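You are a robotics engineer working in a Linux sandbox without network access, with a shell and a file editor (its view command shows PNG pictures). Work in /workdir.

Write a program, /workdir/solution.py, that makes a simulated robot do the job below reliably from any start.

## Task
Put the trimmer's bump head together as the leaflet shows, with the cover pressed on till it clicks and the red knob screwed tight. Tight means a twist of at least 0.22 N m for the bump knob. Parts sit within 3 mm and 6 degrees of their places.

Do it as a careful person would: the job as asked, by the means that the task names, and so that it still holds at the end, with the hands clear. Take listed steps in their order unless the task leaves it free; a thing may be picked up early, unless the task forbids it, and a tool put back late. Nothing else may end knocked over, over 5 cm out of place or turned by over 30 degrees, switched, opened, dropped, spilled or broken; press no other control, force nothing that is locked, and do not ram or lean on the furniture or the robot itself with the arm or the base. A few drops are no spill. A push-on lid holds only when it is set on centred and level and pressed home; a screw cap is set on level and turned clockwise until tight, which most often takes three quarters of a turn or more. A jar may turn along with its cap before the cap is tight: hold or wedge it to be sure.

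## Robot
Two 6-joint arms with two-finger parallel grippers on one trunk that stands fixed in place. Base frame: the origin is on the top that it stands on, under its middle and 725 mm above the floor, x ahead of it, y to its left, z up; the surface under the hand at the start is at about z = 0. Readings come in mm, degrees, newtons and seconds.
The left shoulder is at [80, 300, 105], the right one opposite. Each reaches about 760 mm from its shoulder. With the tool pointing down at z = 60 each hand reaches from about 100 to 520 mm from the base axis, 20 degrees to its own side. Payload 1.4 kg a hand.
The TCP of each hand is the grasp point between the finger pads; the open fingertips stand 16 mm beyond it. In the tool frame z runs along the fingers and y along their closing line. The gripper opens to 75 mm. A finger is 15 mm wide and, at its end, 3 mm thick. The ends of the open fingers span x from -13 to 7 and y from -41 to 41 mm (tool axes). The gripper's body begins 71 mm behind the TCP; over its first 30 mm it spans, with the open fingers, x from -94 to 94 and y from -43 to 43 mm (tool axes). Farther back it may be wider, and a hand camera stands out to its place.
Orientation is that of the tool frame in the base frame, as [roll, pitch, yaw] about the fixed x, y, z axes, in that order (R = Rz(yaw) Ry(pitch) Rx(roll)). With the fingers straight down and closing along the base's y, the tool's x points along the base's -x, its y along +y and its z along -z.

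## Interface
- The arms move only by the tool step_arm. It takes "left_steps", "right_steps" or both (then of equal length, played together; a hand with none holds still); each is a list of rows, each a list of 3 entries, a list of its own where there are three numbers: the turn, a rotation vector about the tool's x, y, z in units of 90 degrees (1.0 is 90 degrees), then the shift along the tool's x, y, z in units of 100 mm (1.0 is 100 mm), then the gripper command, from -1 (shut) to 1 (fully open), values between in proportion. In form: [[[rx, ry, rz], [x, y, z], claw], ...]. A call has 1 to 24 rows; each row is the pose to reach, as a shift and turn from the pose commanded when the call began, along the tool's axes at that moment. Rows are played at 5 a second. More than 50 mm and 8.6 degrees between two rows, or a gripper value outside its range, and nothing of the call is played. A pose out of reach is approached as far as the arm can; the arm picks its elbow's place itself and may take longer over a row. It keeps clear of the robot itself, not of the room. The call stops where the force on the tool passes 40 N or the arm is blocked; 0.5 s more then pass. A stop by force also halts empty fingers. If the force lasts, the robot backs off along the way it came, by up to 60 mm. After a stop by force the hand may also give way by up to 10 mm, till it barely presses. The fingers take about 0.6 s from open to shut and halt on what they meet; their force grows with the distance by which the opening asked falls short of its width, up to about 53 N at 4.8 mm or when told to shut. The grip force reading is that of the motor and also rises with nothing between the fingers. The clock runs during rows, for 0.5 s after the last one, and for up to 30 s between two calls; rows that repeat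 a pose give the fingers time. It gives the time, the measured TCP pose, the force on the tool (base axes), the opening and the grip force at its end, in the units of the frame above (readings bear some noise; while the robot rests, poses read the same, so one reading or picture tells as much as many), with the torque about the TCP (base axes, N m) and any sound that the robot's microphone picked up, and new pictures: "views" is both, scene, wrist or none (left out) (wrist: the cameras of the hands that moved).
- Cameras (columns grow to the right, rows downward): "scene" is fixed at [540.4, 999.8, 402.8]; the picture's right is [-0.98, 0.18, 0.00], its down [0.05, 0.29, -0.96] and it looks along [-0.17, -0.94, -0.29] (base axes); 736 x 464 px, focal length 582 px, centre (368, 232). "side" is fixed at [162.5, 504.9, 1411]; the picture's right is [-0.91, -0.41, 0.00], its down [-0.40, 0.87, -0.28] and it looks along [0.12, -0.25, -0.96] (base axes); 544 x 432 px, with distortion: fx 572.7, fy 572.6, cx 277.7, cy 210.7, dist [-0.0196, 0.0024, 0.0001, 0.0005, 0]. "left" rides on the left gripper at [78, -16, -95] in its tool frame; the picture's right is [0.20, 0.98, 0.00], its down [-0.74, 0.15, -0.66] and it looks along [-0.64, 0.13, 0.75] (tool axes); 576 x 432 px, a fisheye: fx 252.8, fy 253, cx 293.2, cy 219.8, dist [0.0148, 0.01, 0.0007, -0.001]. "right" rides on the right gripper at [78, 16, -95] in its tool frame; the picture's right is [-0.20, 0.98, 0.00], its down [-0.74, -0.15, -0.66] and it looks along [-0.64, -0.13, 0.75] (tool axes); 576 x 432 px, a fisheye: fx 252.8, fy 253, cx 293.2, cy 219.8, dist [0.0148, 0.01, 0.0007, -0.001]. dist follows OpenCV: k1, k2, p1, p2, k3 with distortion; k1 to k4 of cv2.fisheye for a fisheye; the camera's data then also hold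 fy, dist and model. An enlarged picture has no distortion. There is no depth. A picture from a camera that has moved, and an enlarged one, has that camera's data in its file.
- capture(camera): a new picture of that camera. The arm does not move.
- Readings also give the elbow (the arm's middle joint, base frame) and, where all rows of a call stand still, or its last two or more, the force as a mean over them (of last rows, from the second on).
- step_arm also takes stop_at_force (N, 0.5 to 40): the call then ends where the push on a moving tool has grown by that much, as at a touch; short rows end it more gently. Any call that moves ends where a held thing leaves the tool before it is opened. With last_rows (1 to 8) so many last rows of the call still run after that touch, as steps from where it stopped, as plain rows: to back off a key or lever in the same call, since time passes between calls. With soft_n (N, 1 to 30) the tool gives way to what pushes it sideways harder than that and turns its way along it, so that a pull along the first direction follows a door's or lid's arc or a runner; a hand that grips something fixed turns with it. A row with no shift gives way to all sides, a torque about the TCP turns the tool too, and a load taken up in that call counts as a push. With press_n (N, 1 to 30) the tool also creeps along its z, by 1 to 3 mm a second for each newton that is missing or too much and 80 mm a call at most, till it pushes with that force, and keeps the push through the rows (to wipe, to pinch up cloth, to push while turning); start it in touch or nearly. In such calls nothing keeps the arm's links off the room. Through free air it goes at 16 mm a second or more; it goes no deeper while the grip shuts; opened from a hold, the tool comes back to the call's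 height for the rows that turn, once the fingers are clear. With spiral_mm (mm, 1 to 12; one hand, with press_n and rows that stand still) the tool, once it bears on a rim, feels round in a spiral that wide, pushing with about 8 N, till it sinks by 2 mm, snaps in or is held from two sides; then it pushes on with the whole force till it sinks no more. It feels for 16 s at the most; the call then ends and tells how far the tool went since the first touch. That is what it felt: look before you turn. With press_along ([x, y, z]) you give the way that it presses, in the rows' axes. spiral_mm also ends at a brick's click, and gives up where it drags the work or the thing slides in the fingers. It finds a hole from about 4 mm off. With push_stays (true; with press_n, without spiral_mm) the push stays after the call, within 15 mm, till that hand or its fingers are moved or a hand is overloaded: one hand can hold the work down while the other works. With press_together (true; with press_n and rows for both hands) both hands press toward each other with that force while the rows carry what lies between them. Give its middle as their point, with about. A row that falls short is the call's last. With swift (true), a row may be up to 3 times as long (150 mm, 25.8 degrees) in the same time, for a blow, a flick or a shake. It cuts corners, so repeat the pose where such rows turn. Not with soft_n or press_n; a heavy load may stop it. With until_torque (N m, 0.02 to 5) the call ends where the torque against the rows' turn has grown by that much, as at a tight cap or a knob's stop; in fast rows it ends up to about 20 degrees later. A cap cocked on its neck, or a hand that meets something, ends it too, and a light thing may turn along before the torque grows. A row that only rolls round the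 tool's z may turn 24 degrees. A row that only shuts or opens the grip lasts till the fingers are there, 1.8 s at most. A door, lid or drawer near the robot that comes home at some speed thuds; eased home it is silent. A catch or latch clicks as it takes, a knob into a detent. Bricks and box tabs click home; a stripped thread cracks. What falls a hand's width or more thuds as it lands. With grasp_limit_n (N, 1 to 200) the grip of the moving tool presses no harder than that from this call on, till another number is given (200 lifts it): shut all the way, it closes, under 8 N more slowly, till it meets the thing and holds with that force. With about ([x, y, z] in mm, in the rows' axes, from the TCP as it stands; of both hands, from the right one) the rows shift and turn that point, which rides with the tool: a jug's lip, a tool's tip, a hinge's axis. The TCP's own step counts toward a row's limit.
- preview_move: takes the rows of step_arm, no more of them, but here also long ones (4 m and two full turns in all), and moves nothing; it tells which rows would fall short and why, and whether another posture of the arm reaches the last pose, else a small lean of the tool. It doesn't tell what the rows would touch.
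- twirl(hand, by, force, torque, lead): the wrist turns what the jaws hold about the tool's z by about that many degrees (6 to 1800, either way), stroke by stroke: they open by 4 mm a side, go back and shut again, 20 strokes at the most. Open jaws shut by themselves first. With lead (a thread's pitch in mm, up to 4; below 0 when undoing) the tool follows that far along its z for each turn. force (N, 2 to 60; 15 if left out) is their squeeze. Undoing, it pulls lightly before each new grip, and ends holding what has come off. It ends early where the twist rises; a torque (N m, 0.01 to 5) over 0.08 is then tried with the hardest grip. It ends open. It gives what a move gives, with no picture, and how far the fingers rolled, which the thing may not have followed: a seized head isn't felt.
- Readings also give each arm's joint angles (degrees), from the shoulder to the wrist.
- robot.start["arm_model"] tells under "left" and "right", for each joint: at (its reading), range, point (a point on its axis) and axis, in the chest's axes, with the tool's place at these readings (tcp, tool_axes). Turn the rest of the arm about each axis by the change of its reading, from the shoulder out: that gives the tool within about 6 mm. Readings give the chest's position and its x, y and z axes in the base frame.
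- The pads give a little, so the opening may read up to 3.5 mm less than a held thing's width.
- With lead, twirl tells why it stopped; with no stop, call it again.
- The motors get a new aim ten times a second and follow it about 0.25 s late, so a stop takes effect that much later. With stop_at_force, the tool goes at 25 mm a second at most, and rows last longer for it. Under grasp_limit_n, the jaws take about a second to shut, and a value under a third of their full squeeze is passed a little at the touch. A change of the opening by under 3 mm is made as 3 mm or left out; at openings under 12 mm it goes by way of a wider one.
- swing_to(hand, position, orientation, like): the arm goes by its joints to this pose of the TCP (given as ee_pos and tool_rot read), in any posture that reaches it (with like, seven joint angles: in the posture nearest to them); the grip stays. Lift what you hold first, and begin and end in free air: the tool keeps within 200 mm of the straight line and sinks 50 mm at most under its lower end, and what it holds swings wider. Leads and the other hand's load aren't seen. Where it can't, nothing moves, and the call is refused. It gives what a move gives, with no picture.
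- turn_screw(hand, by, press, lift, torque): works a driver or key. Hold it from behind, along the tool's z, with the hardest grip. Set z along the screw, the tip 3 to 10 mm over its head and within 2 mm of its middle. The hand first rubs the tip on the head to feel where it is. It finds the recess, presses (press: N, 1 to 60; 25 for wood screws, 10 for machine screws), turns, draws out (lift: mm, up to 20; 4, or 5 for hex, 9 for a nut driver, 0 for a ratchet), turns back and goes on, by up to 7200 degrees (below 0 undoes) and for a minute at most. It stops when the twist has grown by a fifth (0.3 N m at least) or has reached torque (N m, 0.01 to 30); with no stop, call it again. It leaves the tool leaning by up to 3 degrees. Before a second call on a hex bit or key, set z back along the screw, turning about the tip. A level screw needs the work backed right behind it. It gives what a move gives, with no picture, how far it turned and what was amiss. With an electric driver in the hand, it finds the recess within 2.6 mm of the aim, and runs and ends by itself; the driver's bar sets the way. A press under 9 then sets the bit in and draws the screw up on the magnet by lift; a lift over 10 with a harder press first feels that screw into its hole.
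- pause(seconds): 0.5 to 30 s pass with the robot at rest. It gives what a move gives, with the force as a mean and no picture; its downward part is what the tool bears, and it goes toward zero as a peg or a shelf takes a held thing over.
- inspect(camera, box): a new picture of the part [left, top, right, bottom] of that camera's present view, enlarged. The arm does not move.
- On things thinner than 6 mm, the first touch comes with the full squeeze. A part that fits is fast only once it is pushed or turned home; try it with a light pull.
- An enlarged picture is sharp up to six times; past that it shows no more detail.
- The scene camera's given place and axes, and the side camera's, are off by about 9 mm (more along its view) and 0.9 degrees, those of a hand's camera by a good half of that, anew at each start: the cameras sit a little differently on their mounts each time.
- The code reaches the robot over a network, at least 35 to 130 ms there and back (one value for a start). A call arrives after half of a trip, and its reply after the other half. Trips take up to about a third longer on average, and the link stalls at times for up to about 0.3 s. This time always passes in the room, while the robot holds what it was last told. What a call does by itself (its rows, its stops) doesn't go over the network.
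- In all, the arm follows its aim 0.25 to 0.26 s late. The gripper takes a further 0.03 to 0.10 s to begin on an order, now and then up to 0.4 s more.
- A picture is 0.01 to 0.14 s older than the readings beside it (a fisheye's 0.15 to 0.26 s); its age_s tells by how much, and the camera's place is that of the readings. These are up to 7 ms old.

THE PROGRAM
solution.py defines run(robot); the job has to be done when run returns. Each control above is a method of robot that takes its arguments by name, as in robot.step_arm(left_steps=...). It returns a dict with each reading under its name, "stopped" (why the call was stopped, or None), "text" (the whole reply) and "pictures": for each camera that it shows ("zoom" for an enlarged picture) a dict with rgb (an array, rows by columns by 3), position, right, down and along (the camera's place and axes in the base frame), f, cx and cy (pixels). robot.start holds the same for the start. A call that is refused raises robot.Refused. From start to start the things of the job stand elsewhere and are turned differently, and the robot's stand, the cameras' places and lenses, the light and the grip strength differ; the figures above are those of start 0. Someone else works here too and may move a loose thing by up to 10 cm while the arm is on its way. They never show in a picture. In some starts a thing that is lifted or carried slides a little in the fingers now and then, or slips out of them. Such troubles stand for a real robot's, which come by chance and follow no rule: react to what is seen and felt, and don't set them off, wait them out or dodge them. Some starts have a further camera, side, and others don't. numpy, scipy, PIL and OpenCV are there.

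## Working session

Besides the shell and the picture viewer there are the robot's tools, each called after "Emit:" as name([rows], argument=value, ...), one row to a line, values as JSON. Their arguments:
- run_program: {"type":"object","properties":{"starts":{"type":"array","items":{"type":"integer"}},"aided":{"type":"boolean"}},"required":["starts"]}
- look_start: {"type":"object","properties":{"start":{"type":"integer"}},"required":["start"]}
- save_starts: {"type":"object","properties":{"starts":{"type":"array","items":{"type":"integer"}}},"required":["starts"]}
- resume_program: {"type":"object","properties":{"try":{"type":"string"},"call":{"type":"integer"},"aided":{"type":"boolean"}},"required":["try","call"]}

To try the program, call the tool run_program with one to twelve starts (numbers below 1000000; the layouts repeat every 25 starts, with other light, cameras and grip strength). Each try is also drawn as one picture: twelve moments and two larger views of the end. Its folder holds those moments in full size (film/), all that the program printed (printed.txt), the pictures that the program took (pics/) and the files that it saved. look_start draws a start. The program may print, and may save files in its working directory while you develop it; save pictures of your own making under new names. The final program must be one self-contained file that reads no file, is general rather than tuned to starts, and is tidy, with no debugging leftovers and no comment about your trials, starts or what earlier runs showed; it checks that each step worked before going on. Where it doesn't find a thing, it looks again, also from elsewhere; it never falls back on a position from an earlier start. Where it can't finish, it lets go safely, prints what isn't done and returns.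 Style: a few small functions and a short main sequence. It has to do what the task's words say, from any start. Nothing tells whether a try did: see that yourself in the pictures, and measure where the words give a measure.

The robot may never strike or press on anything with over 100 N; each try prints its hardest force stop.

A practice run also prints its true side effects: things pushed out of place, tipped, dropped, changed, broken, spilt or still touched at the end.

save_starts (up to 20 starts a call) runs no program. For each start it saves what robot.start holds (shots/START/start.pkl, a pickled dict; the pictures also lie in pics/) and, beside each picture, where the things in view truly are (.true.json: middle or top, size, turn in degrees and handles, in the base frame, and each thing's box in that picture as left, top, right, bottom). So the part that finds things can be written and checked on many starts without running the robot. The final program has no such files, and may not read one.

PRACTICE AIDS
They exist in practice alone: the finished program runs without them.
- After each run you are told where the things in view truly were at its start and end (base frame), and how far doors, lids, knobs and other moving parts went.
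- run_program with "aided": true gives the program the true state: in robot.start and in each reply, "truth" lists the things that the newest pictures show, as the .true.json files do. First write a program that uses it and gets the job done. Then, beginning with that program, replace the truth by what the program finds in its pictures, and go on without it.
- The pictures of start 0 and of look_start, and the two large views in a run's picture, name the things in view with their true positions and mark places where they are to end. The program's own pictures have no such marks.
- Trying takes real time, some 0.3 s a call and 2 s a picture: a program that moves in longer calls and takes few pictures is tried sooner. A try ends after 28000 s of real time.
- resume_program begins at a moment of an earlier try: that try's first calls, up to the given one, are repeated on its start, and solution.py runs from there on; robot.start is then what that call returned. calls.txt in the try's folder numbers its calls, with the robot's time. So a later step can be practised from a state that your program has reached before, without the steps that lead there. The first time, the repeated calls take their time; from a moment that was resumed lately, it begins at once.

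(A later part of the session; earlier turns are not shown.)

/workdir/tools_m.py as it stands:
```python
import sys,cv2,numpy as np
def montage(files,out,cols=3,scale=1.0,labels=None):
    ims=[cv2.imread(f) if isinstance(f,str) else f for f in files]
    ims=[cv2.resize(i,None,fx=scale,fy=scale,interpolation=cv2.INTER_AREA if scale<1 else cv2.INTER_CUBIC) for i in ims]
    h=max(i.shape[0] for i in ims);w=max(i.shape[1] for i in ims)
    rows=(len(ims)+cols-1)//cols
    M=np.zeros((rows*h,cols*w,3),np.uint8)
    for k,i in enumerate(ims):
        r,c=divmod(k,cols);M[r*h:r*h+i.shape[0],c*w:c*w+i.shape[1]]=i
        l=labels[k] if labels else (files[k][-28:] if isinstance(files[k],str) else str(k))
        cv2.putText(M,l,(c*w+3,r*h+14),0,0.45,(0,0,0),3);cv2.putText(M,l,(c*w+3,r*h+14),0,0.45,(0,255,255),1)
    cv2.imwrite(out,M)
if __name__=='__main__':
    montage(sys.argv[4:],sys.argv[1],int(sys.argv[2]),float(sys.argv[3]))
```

View /workdir/tmp/m1.png

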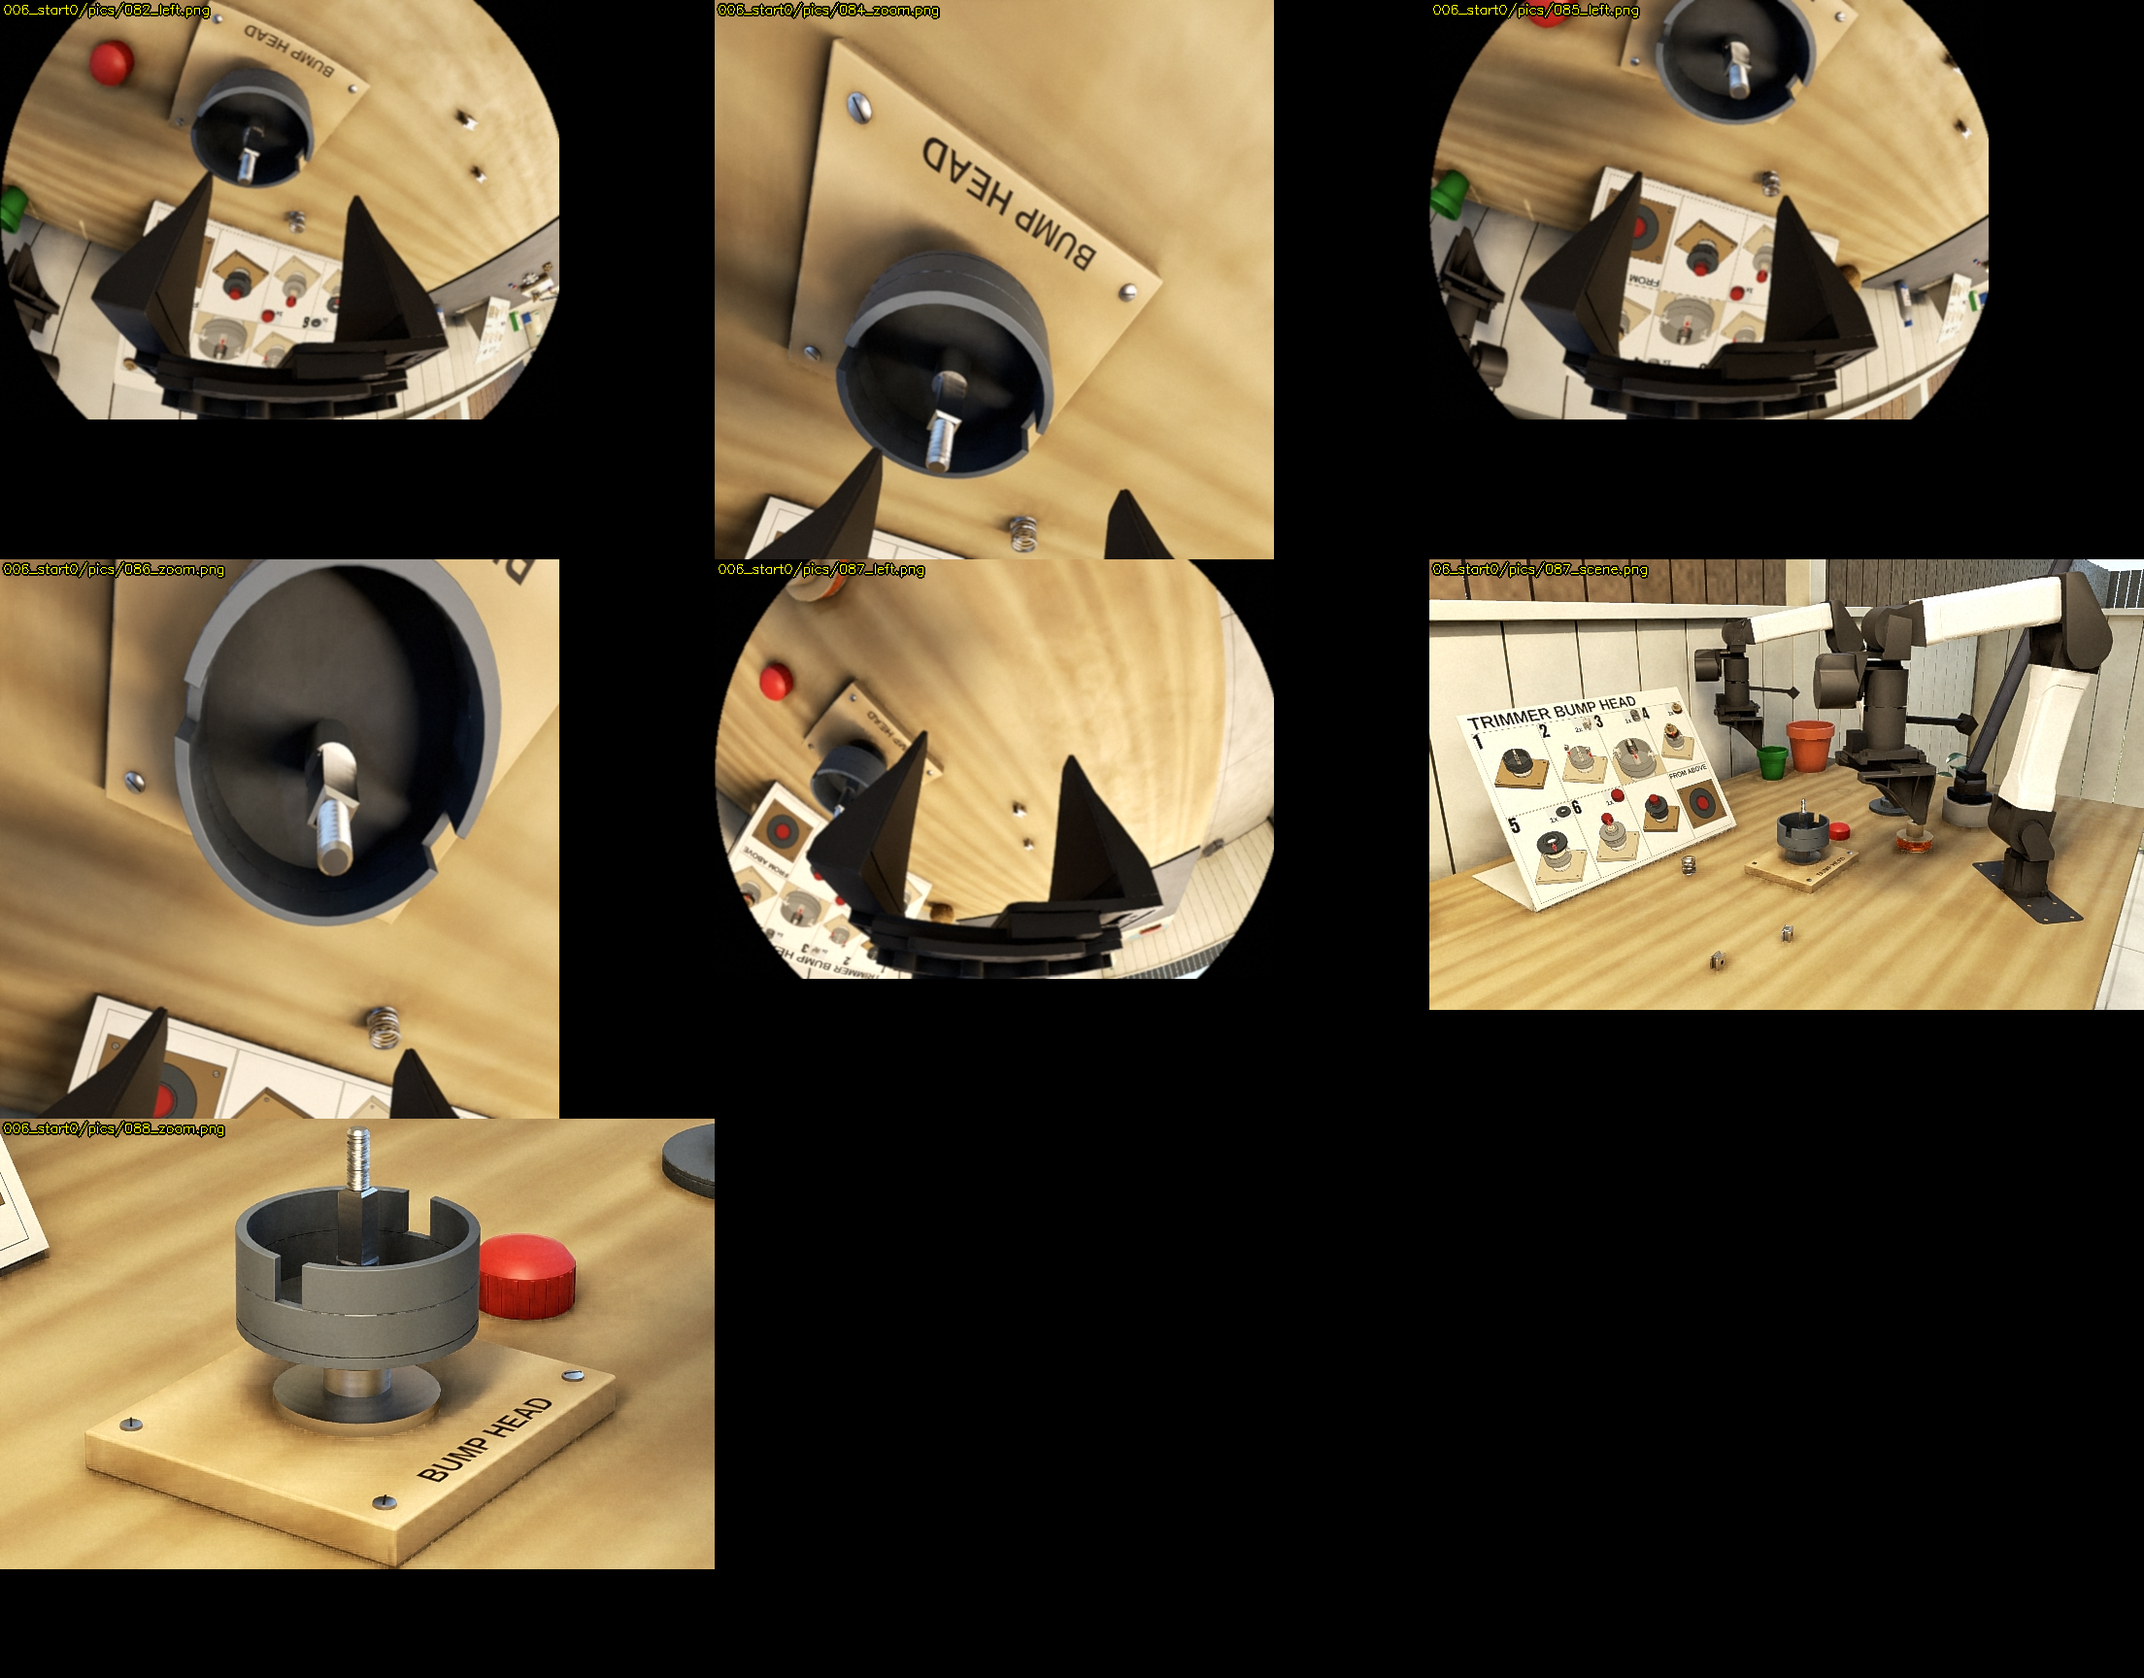

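```bash
cd /workdir; cat > dev.py <<'E'
import numpy as np, json, cv2, pickle, glob
from scipy.spatial.transform import Rotation as Rot
def rv(v): return Rot.from_rotvec(v).as_matrix()
def lg(R): return Rot.from_matrix(R).as_rotvec()
DOWN=np.diag([-1.,1,-1])
def pose(yaw,tilt=0,side=0): return rv([0,0,np.radians(yaw)])@rv([0,-np.radians(tilt),0])@rv([np.radians(side),0,0])@DOWN
class Cam:
    def __init__(s,p):
        s.p=np.array(p['position'],float);s.R=Rot.from_matrix(np.array([p['right'],p['down'],p['along']],float).T).as_matrix()
        s.f=p['f'];s.fy=p.get('fy',s.f);s.cx=p['cx'];s.cy=p['cy'];s.model=p.get('model');s.dist=p.get('dist');s.rgb=p.get('rgb')
    def pix(s,c):
        c=np.asarray(c,float);x=c[...,0];y=c[...,1];z=c[...,2]
        if s.model=='fisheye':
            r=np.hypot(x,y)+1e-9;t=np.arctan2(r,z);k=s.dist;t2=t*t
            d=t*(1+t2*(k[0]+t2*(k[1]+t2*(k[2]+t2*k[3]))))/r;u=x*d;v=y*d
        else:
            u=x/z;v=y/z
            if s.model:
                r2=u*u+v*v;k=s.dist;d=1+r2*(k[0]+r2*k[1]);u=u*d;v=v*d
        return np.stack([s.f*u+s.cx,s.fy*v+s.cy],-1)
    def proj(s,P): return s.pix((np.asarray(P,float)-s.p)@s.R)
    def ray(s,u,v):
        x=(u-s.cx)/s.f;y=(v-s.cy)/s.fy
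        if s.model=='fisheye':
            r=np.hypot(x,y);t=r;k=s.dist
            for i in range(8): t2=t*t;t=r/(1+t2*(k[0]+t2*(k[1]+t2*(k[2]+t2*k[3]))))
            return s.R@np.array([x/r*np.sin(t),y/r*np.sin(t),np.cos(t)])
        return s.R@np.array([x,y,1])
    def at(s,u,v,z):
        d=s.ray(u,v);return s.p+d*(z-s.p[2])/d[2]
def load(png):
    p=json.load(open(png[:-4]+'.json'));p['rgb']=cv2.imread(png)[...,::-1].copy();return p
class Arm:
    def __init__(s,robot,side,log=None):
        s.robot=robot;s.side=side;s.r=robot.start;s.grip=1;s.log=log if log is not None else []
        s.cp,s.cR=s.read();s.cp=s.cp+[2,2,6];s.cR=rv([0,-0.03,0])@s.cR
        s.fish=robot.start['pictures'][side]
    def read(s):
        return np.array(s.r[s.side+'_ee_pos']),Rot.from_euler('xyz',s.r[s.side+'_tool_rot'],degrees=True).as_matrix()
    def cmd(s,p,R,hold=1,step=25,**kw):
        p=np.array(p,float)
        dp=s.cR.T@(p-s.cp);dr=lg(s.cR.T@R)
        n=max(1,int(np.ceil(max(np.linalg.norm(dp)/step,np.degrees(np.linalg.norm(dr))/7))))
        if n>20:
            s.cmd((s.cp+p)/2,s.cR@rv(dr/2),0,step);return s.cmd(p,R,hold,step,**kw)
        rows=[[list(dr*k/n/(np.pi/2)),list(dp*k/n/100),s.grip] for k in list(range(1,n+1))+[n]*hold]
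        s.r=s.robot.step_arm(**{s.side+'_steps':rows},**kw)
        s.cp,s.cR=p.copy(),R.copy()
        if s.r['stopped'] or any('reach' in k for k in s.r): print('!!',p,s.r['stopped'],[(k,s.r[k]) for k in s.r if 'reach' in k])
    def cam(s):
        c=Cam(s.fish);st=s.robot.start
        p0=np.array(st[s.side+'_ee_pos']);R0=Rot.from_euler('xyz',st[s.side+'_tool_rot'],degrees=True).as_matrix()
        p,R=s.read();c.p=p+R@R0.T@(c.p-p0);c.R=R@R0.T@c.R;return c
    def zoom(s,P,rad,tag=''):
        c=s.cam();return s.zoomc(s.side,c,P,rad,tag)
    def zoomc(s,name,c,P,rad,tag=''):
        u,v=c.proj(P);h=rad*c.f/np.linalg.norm(np.array(P)-c.p);H,W=c.rgb.shape[:2]
        box=[int(max(0,u-h)),int(max(0,v-h)),int(min(W,u+h)),int(min(H,v+h))]
        try: z=s.robot.inspect(camera=name,box=box)
        except s.robot.Refused as e: print('refused',box,e);return
        s.keep(z['pictures']['zoom'],name,tag,z.get('truth'))
    def snap(s,tag=''):
        z=s.robot.capture(camera=s.side);s.keep(z['pictures'][s.side],s.side,tag,z.get('truth'))
    def keep(s,pic,name,tag,truth):
        s.log.append(dict(pic=pic,cam=name,tag=tag,truth=truth,read={k:v for k,v in s.r.items() if k not in('pictures','text')}))
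E
cat > solution.py <<'E'
import sys; sys.path.insert(0,'/workdir')
from dev import *
def run(robot):
    log=[];a=Arm(robot,'left',log)
    sc=Cam(robot.start['pictures']['scene'])
    H=np.array([405,135,60.])
    a.cmd([250,300,150],pose(0))
    for P,r in (([405,135,50],75),([529,420,8],20),([562,150,12],20),([160,114,24],40),([128,-91,11],50),([282,44,13],30)): a.zoomc('scene',sc,P,r,'scene')
    tc=a.read()[0]
    a.zoomc('scene',sc,tc+[0,0,50],110,'grip')
    a.snap('open');a.zoom(tc,55,'open')
    a.grip=-1;a.cmd(a.cp,a.cR,hold=5);a.snap('shut');a.zoom(tc,25,'shut');a.zoomc('scene',sc,tc+[0,0,50],110,'grip')
    a.cmd(a.cp,pose(90));a.zoomc('scene',sc,tc+[0,0,50],110,'grip')
    a.grip=1;a.cmd(a.cp,a.cR,hold=5);a.zoomc('scene',sc,tc+[0,0,50],110,'grip')
    for p,R in (([380,180,150],pose(-30,5)),([390,135,150],pose(-40,8)),([370,135,150],pose(20,0)),([360,160,135],pose(-80,0)),([350,200,140],pose(-35,0))):
        a.cmd(p,R);a.zoom([405,135,45],85,'housing')
    a.cmd([400,330,100],pose(-25,0))
    a.cmd([430,378,50],pose(-25,0));a.zoom([438,375,8],22,'eyelet')
    a.cmd([425,365,45],pose(50,0));a.zoom([438,375,8],22,'eyelet')
    a.cmd([420,375,45],pose(10,0));a.zoom([438,375,8],22,'eyelet')
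    a.cmd([300,300,140],pose(0,0))
    a.cmd([160,125,90],pose(-60,0));a.zoom([160,114,24],45,'spool')
    a.cmd([270,55,140],pose(-50,0));a.cmd([275,50,70],pose(-50,0));a.zoom([282,44,13],35,'knob')
    a.cmd([270,55,140],pose(-50,0))
    a.cmd([125,-75,100],pose(-80,0));a.cmd([125,-75,70],pose(-80,0));a.zoom([128,-91,11],60,'cover')
    pickle.dump(log,open('log.pkl','wb'))
E
```

```text
(no output)
```

Emit:
run_program(starts=[0])

```text
start 0: the program ran to its end; ended at 50 s after 45 calls; force stops 0; side effects: none; picture: runs/007_start0/film.png
truly, at the start (base frame, mm): line eyelet middle [529.0, 420.0, 8.0], turned -40.0 degrees; line eyelet middle [438.0, 375.0, 8.0], turned -25.0 degrees; coil spring middle [562.0, 150.0, 12.0], turned 115.0 degrees; line spool middle [160.0, 114.0, 24.0], turned -54.0 degrees; spool cover middle [128.0, -91.0, 11.0], turned -47.0 degrees; bump knob middle [282.0, 44.0, 13.0], turned 31.0 degrees; flower pot middle [346.0, -375.0, 37.0], turned -135.0 degrees; flower pot middle [233.0, -445.0, 60.0], turned -135.0 degrees; leaflet middle [687.0, 37.0, 133.0], turned -137.0 degrees
truly, at the end (base frame, mm): line eyelet middle [529.0, 420.0, 8.0], turned -40.0 degrees; line eyelet middle [531.0, 385.0, 8.0], turned -19.0 degrees; coil spring middle [562.0, 150.0, 12.0], turned 115.0 degrees; line spool middle [160.0, 114.0, 24.0], turned -54.0 degrees; spool cover middle [128.0, -91.0, 11.0], turned -47.0 degrees; bump knob middle [282.0, 44.0, 13.0], turned 31.0 degrees; flower pot middle [346.0, -375.0, 37.0], turned -135.0 degrees; flower pot middle [233.0, -445.0, 60.0], turned -135.0 degrees; leaflet middle [687.0, 37.0, 133.0], turned -137.0 degrees
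```

```bash
cd /workdir; d=$(ls -d runs/* | tail -1); python3 -c "
import pickle,tools_m as t
L=pickle.load(open('$d/log.pkl','rb'))
def m(ix,o,c): t.montage([L[i]['pic']['rgb'][...,::-1] for i in ix],o,c,1,[f'{i} '+L[i]['tag'] for i in ix])
print([(i,l['tag']) for i,l in enumerate(L)])
m([6,11,12,13],'tmp/m1.png',2); m([8,10,19,20,21,22,23,24,15],'tmp/m2.png',3)"
```

```text
[(0, 'scene'), (1, 'scene'), (2, 'scene'), (3, 'scene'), (4, 'scene'), (5, 'scene'), (6, 'grip'), (7, 'open'), (8, 'open'), (9, 'shut'), (10, 'shut'), (11, 'grip'), (12, 'grip'), (13, 'grip'), (14, 'housing'), (15, 'housing'), (16, 'housing'), (17, 'housing'), (18, 'housing'), (19, 'eyelet'), (20, 'eyelet'), (21, 'eyelet'), (22, 'spool'), (23, 'knob'), (24, 'cover')]
```

View /workdir/tmp/m1.png

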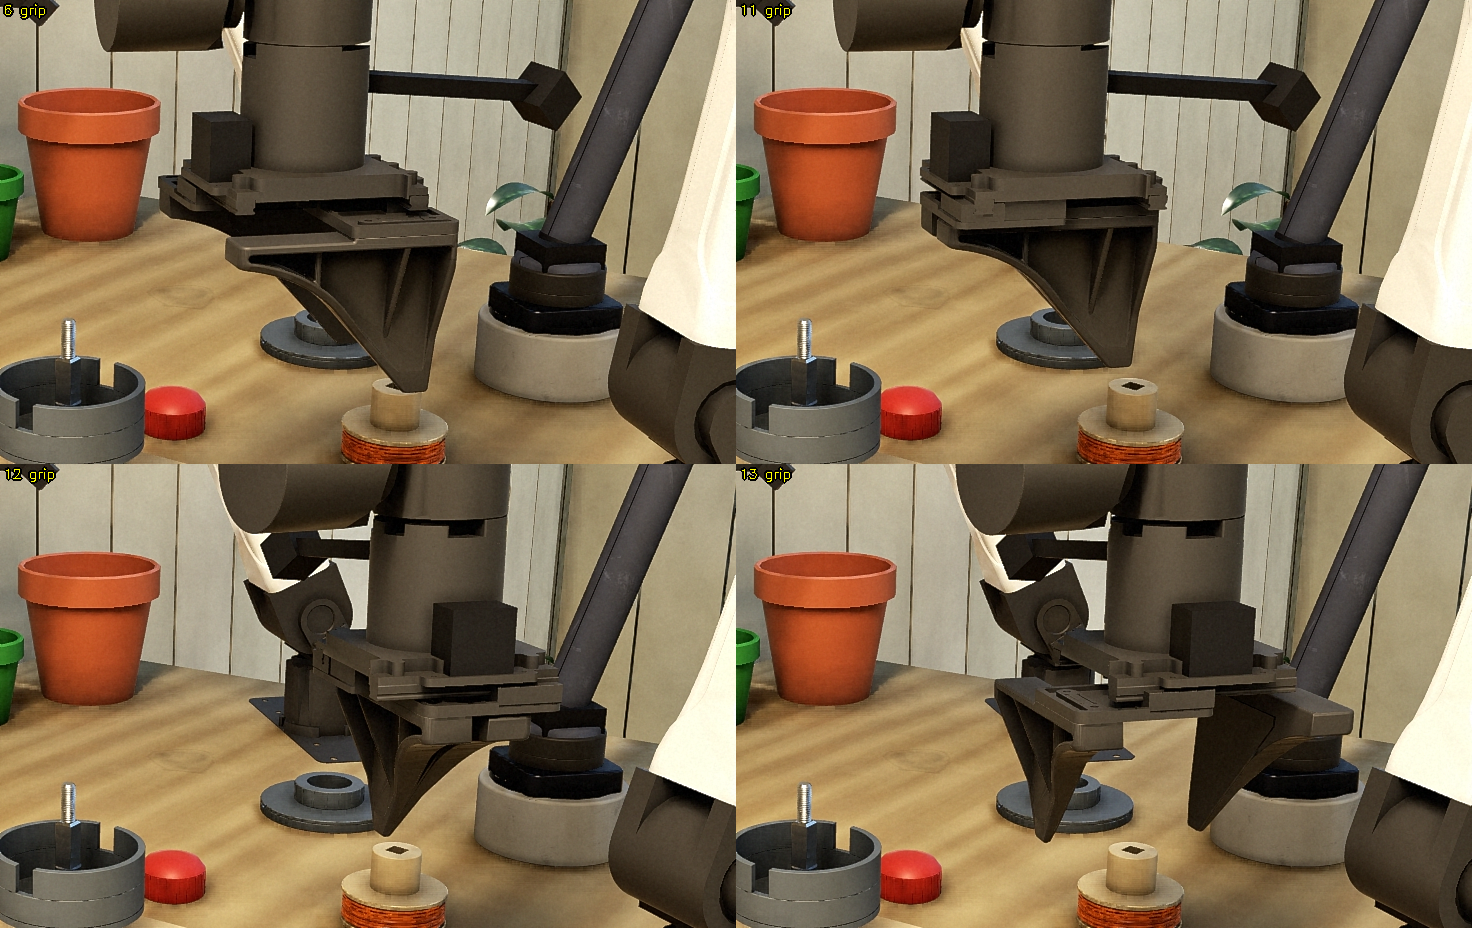

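View /workdir/tmp/m2.png

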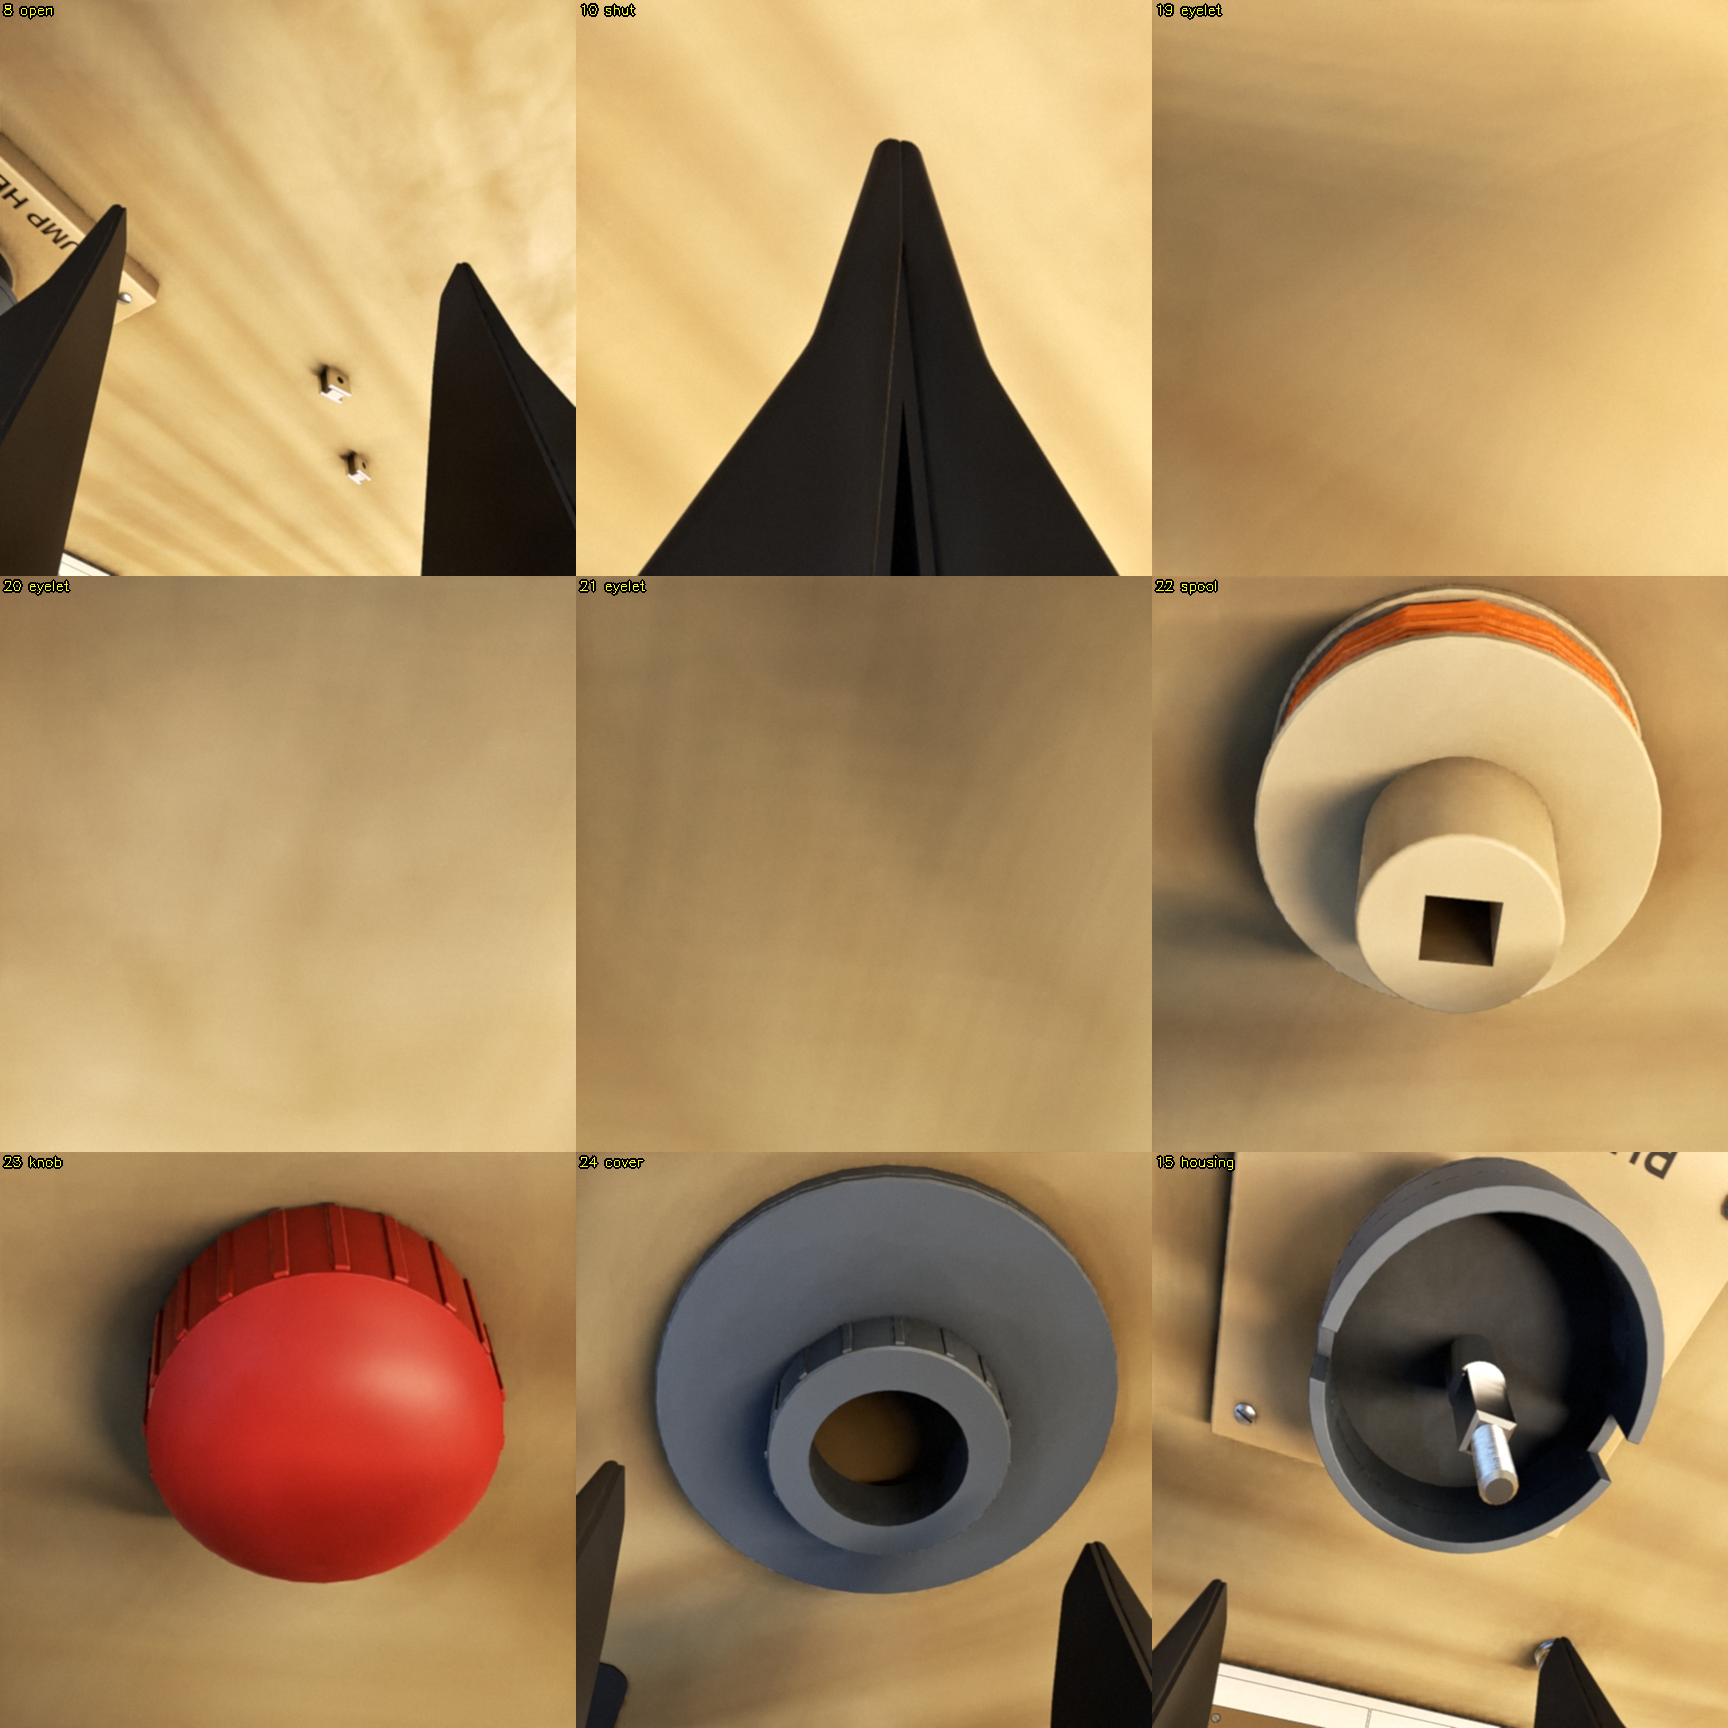

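```bash
cd /workdir; cat >> tools_m.py <<'E'
def grid(rgb,box,out,scale=3,step=20):
    x0,y0,x1,y1=box
    im=cv2.resize(np.ascontiguousarray(rgb[y0:y1,x0:x1,::-1]),None,fx=scale,fy=scale,interpolation=cv2.INTER_CUBIC)
    for x in range((x0//step+1)*step,x1,step):
        X=int((x-x0+.5)*scale);cv2.putText(im,str(x),(X-12,12),0,0.4,(255,0,0),1)
        for y in range((y0//step+1)*step,y1,step): cv2.circle(im,(X,int((y-y0+.5)*scale)),1,(255,0,255),-1)
    for y in range((y0//step+1)*step,y1,step): cv2.putText(im,str(y),(0,int((y-y0+.5)*scale)+4),0,0.4,(255,0,0),1)
    if out: cv2.imwrite(out,im)
    return im
E
python3 -c "
import tools_m as t,dev
p=dev.load('runs/006_start0/pics/088_zoom.png');print({k:v for k,v in p.items() if k!='rgb'})
t.grid(p['rgb'],(60,0,660,464),'tmp/m1.png',2,40)"
```

```text
{'position': [540.4, 999.8, 402.8], 'right': [-0.9845, 0.1755, 0.0], 'down': [0.0511, 0.2866, -0.9567], 'along': [-0.1679, -0.9418, -0.2911], 'f': 2700.8, 'cx': 289.1, 'cy': -60.3, 'age_s': 0.026}
```

View /workdir/tmp/m1.png

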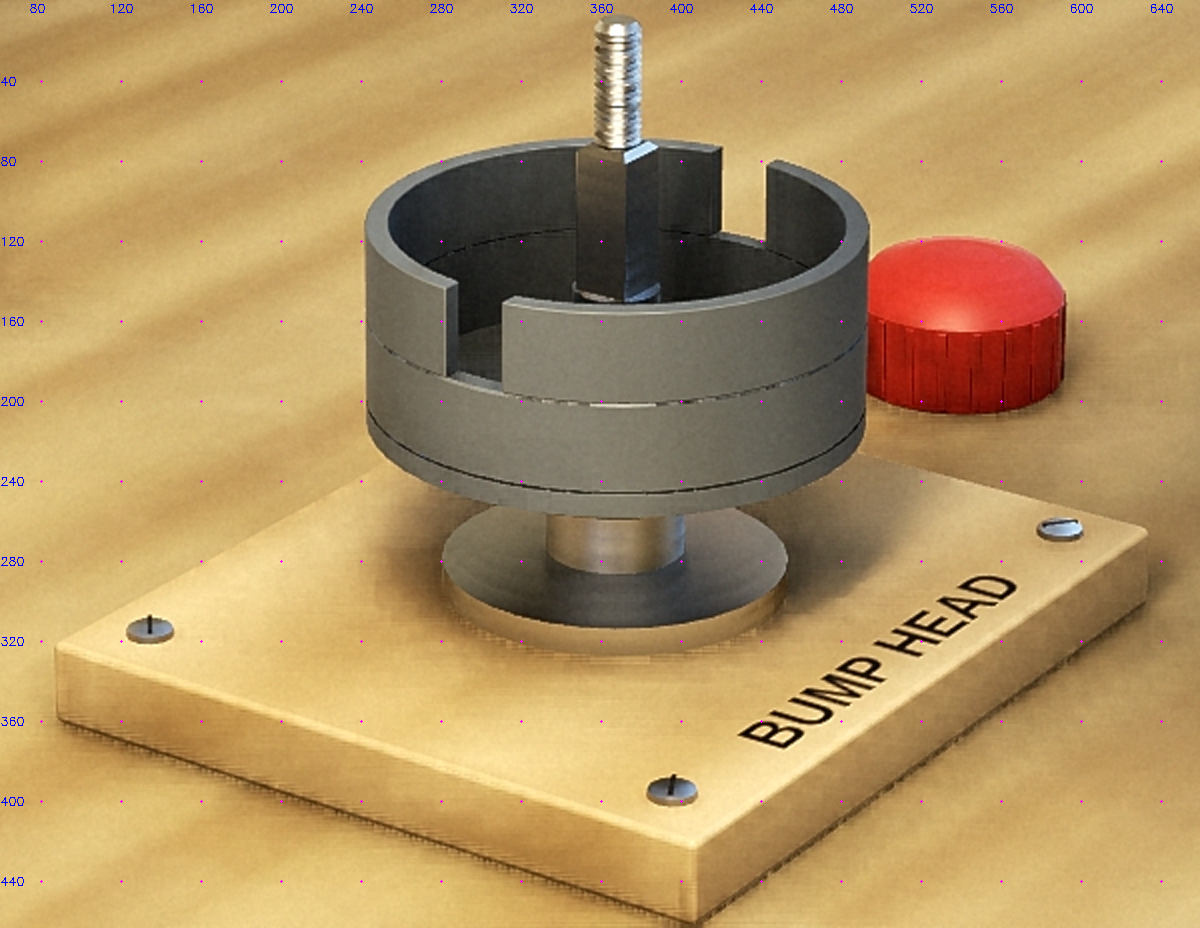

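```bash
cd /workdir; python3 -c "
from dev import *
from scipy.optimize import brentq
c=Cam(load('runs/006_start0/pics/088_zoom.png'))
np.set_printoptions(precision=1,suppress=True)
print('knob bottom front',c.at(539,205,0))
B=[c.at(*p,0) for p in ((88.5,359),(408,461),(633,299))]
print(B,np.linalg.norm(B[0]-B[1]),np.linalg.norm(B[1]-B[2]),np.degrees(np.arctan2(*(B[2]-B[1])[1::-1])),np.degrees(np.arctan2(*(B[0]-B[1])[1::-1])))
zf=lambda P,v: brentq(lambda z:c.proj([P[0],P[1],z])[1]-v,-50,200)
print([zf(b,v) for b,v in zip(B,(322,423,265))])
C=(B[0]+B[2])/2;print(C,c.proj(C+[0,0,60]))
S=[c.at(*p,13.5) for p in ((135,314),(396,394),(589,263))];print(np.linalg.norm(S[0]-S[1]),np.linalg.norm(S[1]-S[2]),(S[0]+S[2])/2)
d=(C+[0,0,60]-c.p)@c.R[:,2];s=d/c.f;print(s)
for n,w in dict(rim=252,inner=228,flange=174,neck=69,stud=24,collar=45,screw=24).items():print(n,w*s)
u=(c.p-C)*[1,1,0];u/=np.linalg.norm(u)
for n,r,v in (('rimfront',43,156),('rimback',-43,68.5),('line1',43,202),('line2',43,245.5),('bottom',43,258),('flangetop',30,313),('flangebot',30,327),('studtop',0,11),('studbase',4,74),('sq top',7,82),('sq bot',7,149)): print(n,zf(C+u*r,v))
for p in ((281,143),(288.5,140),(310.5,151),(317,148),(414,75),(420,73),(443,82),(448,79)): P=c.at(*p,75);print(P-C,np.linalg.norm((P-C)[:2]),np.degrees(np.arctan2(*(P-C)[1::-1])))
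"
python3 -c "
import tools_m as t,dev,pickle,numpy as np,cv2
L=pickle.load(open('runs/007_start0/log.pkl','rb'))
print([L[i]['pic']['f'] for i in range(6)])
t.montage([t.grid(L[i]['pic']['rgb'],(130,0,610,464),None,1.3,40) for i in (1,2,3,4)],'tmp/m1.png',2)"
```

```text
knob bottom front [274.7  61.1   0. ]
[array([460.8, 165.7,   0. ]), array([369.9, 255.8,   0. ]), array([264.6, 151.3,   0. ])] 127.99307081992198 148.36170490514257 -135.21183114997203 -44.734361913205674
[13.710465848413728, 13.168265600548963, 13.150534164995054]
[362.7 158.5   0. ] [369.  167.5]
105.40078111337309 125.93027170763202 [362.2 154.6  13.5]
0.341383104064316
rim 86.02854222420763
inner 77.83534772666404
flange 59.40066010719098
neck 23.555434180437803
stud 8.193194497543583
collar 15.36223968289422
screw 8.193194497543583
rimfront 81.12955209935309
rimback 80.4875492797719
line1 65.08226069847872
line2 49.74862139519178
bottom 45.313568515641855
flangetop 19.642203683353564
flangebot 14.514484742149184
studtop 116.28829102873749
studbase 95.30487268455367
sq top 93.53587486617883
sq bot 69.48732470362816
[32.2 10.1 75. ] 33.79457998212153 17.391463036835628
[29.3  7.8 75. ] 30.32064104216491 14.935465327554644
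[23.9 19.  75. ] 30.5254832175221 38.53008778935678
[21.3 16.7 75. ] 27.03716024527666 38.18341431552341
[-26.2 -47.6  75. ] 54.30972518553286 -118.84238719300657
[-28.8 -49.3  75. ] 57.053507886874065 -120.29604765711122
[-34.7 -38.6  75. ] 51.92751388648474 -131.9876551279458
[-37.2 -41.3  75. ] 55.61823026090007 -131.9924884030061
[2904.1, 8184.2, 9313.1, 6001.8, 5746.4, 8184.2]
```

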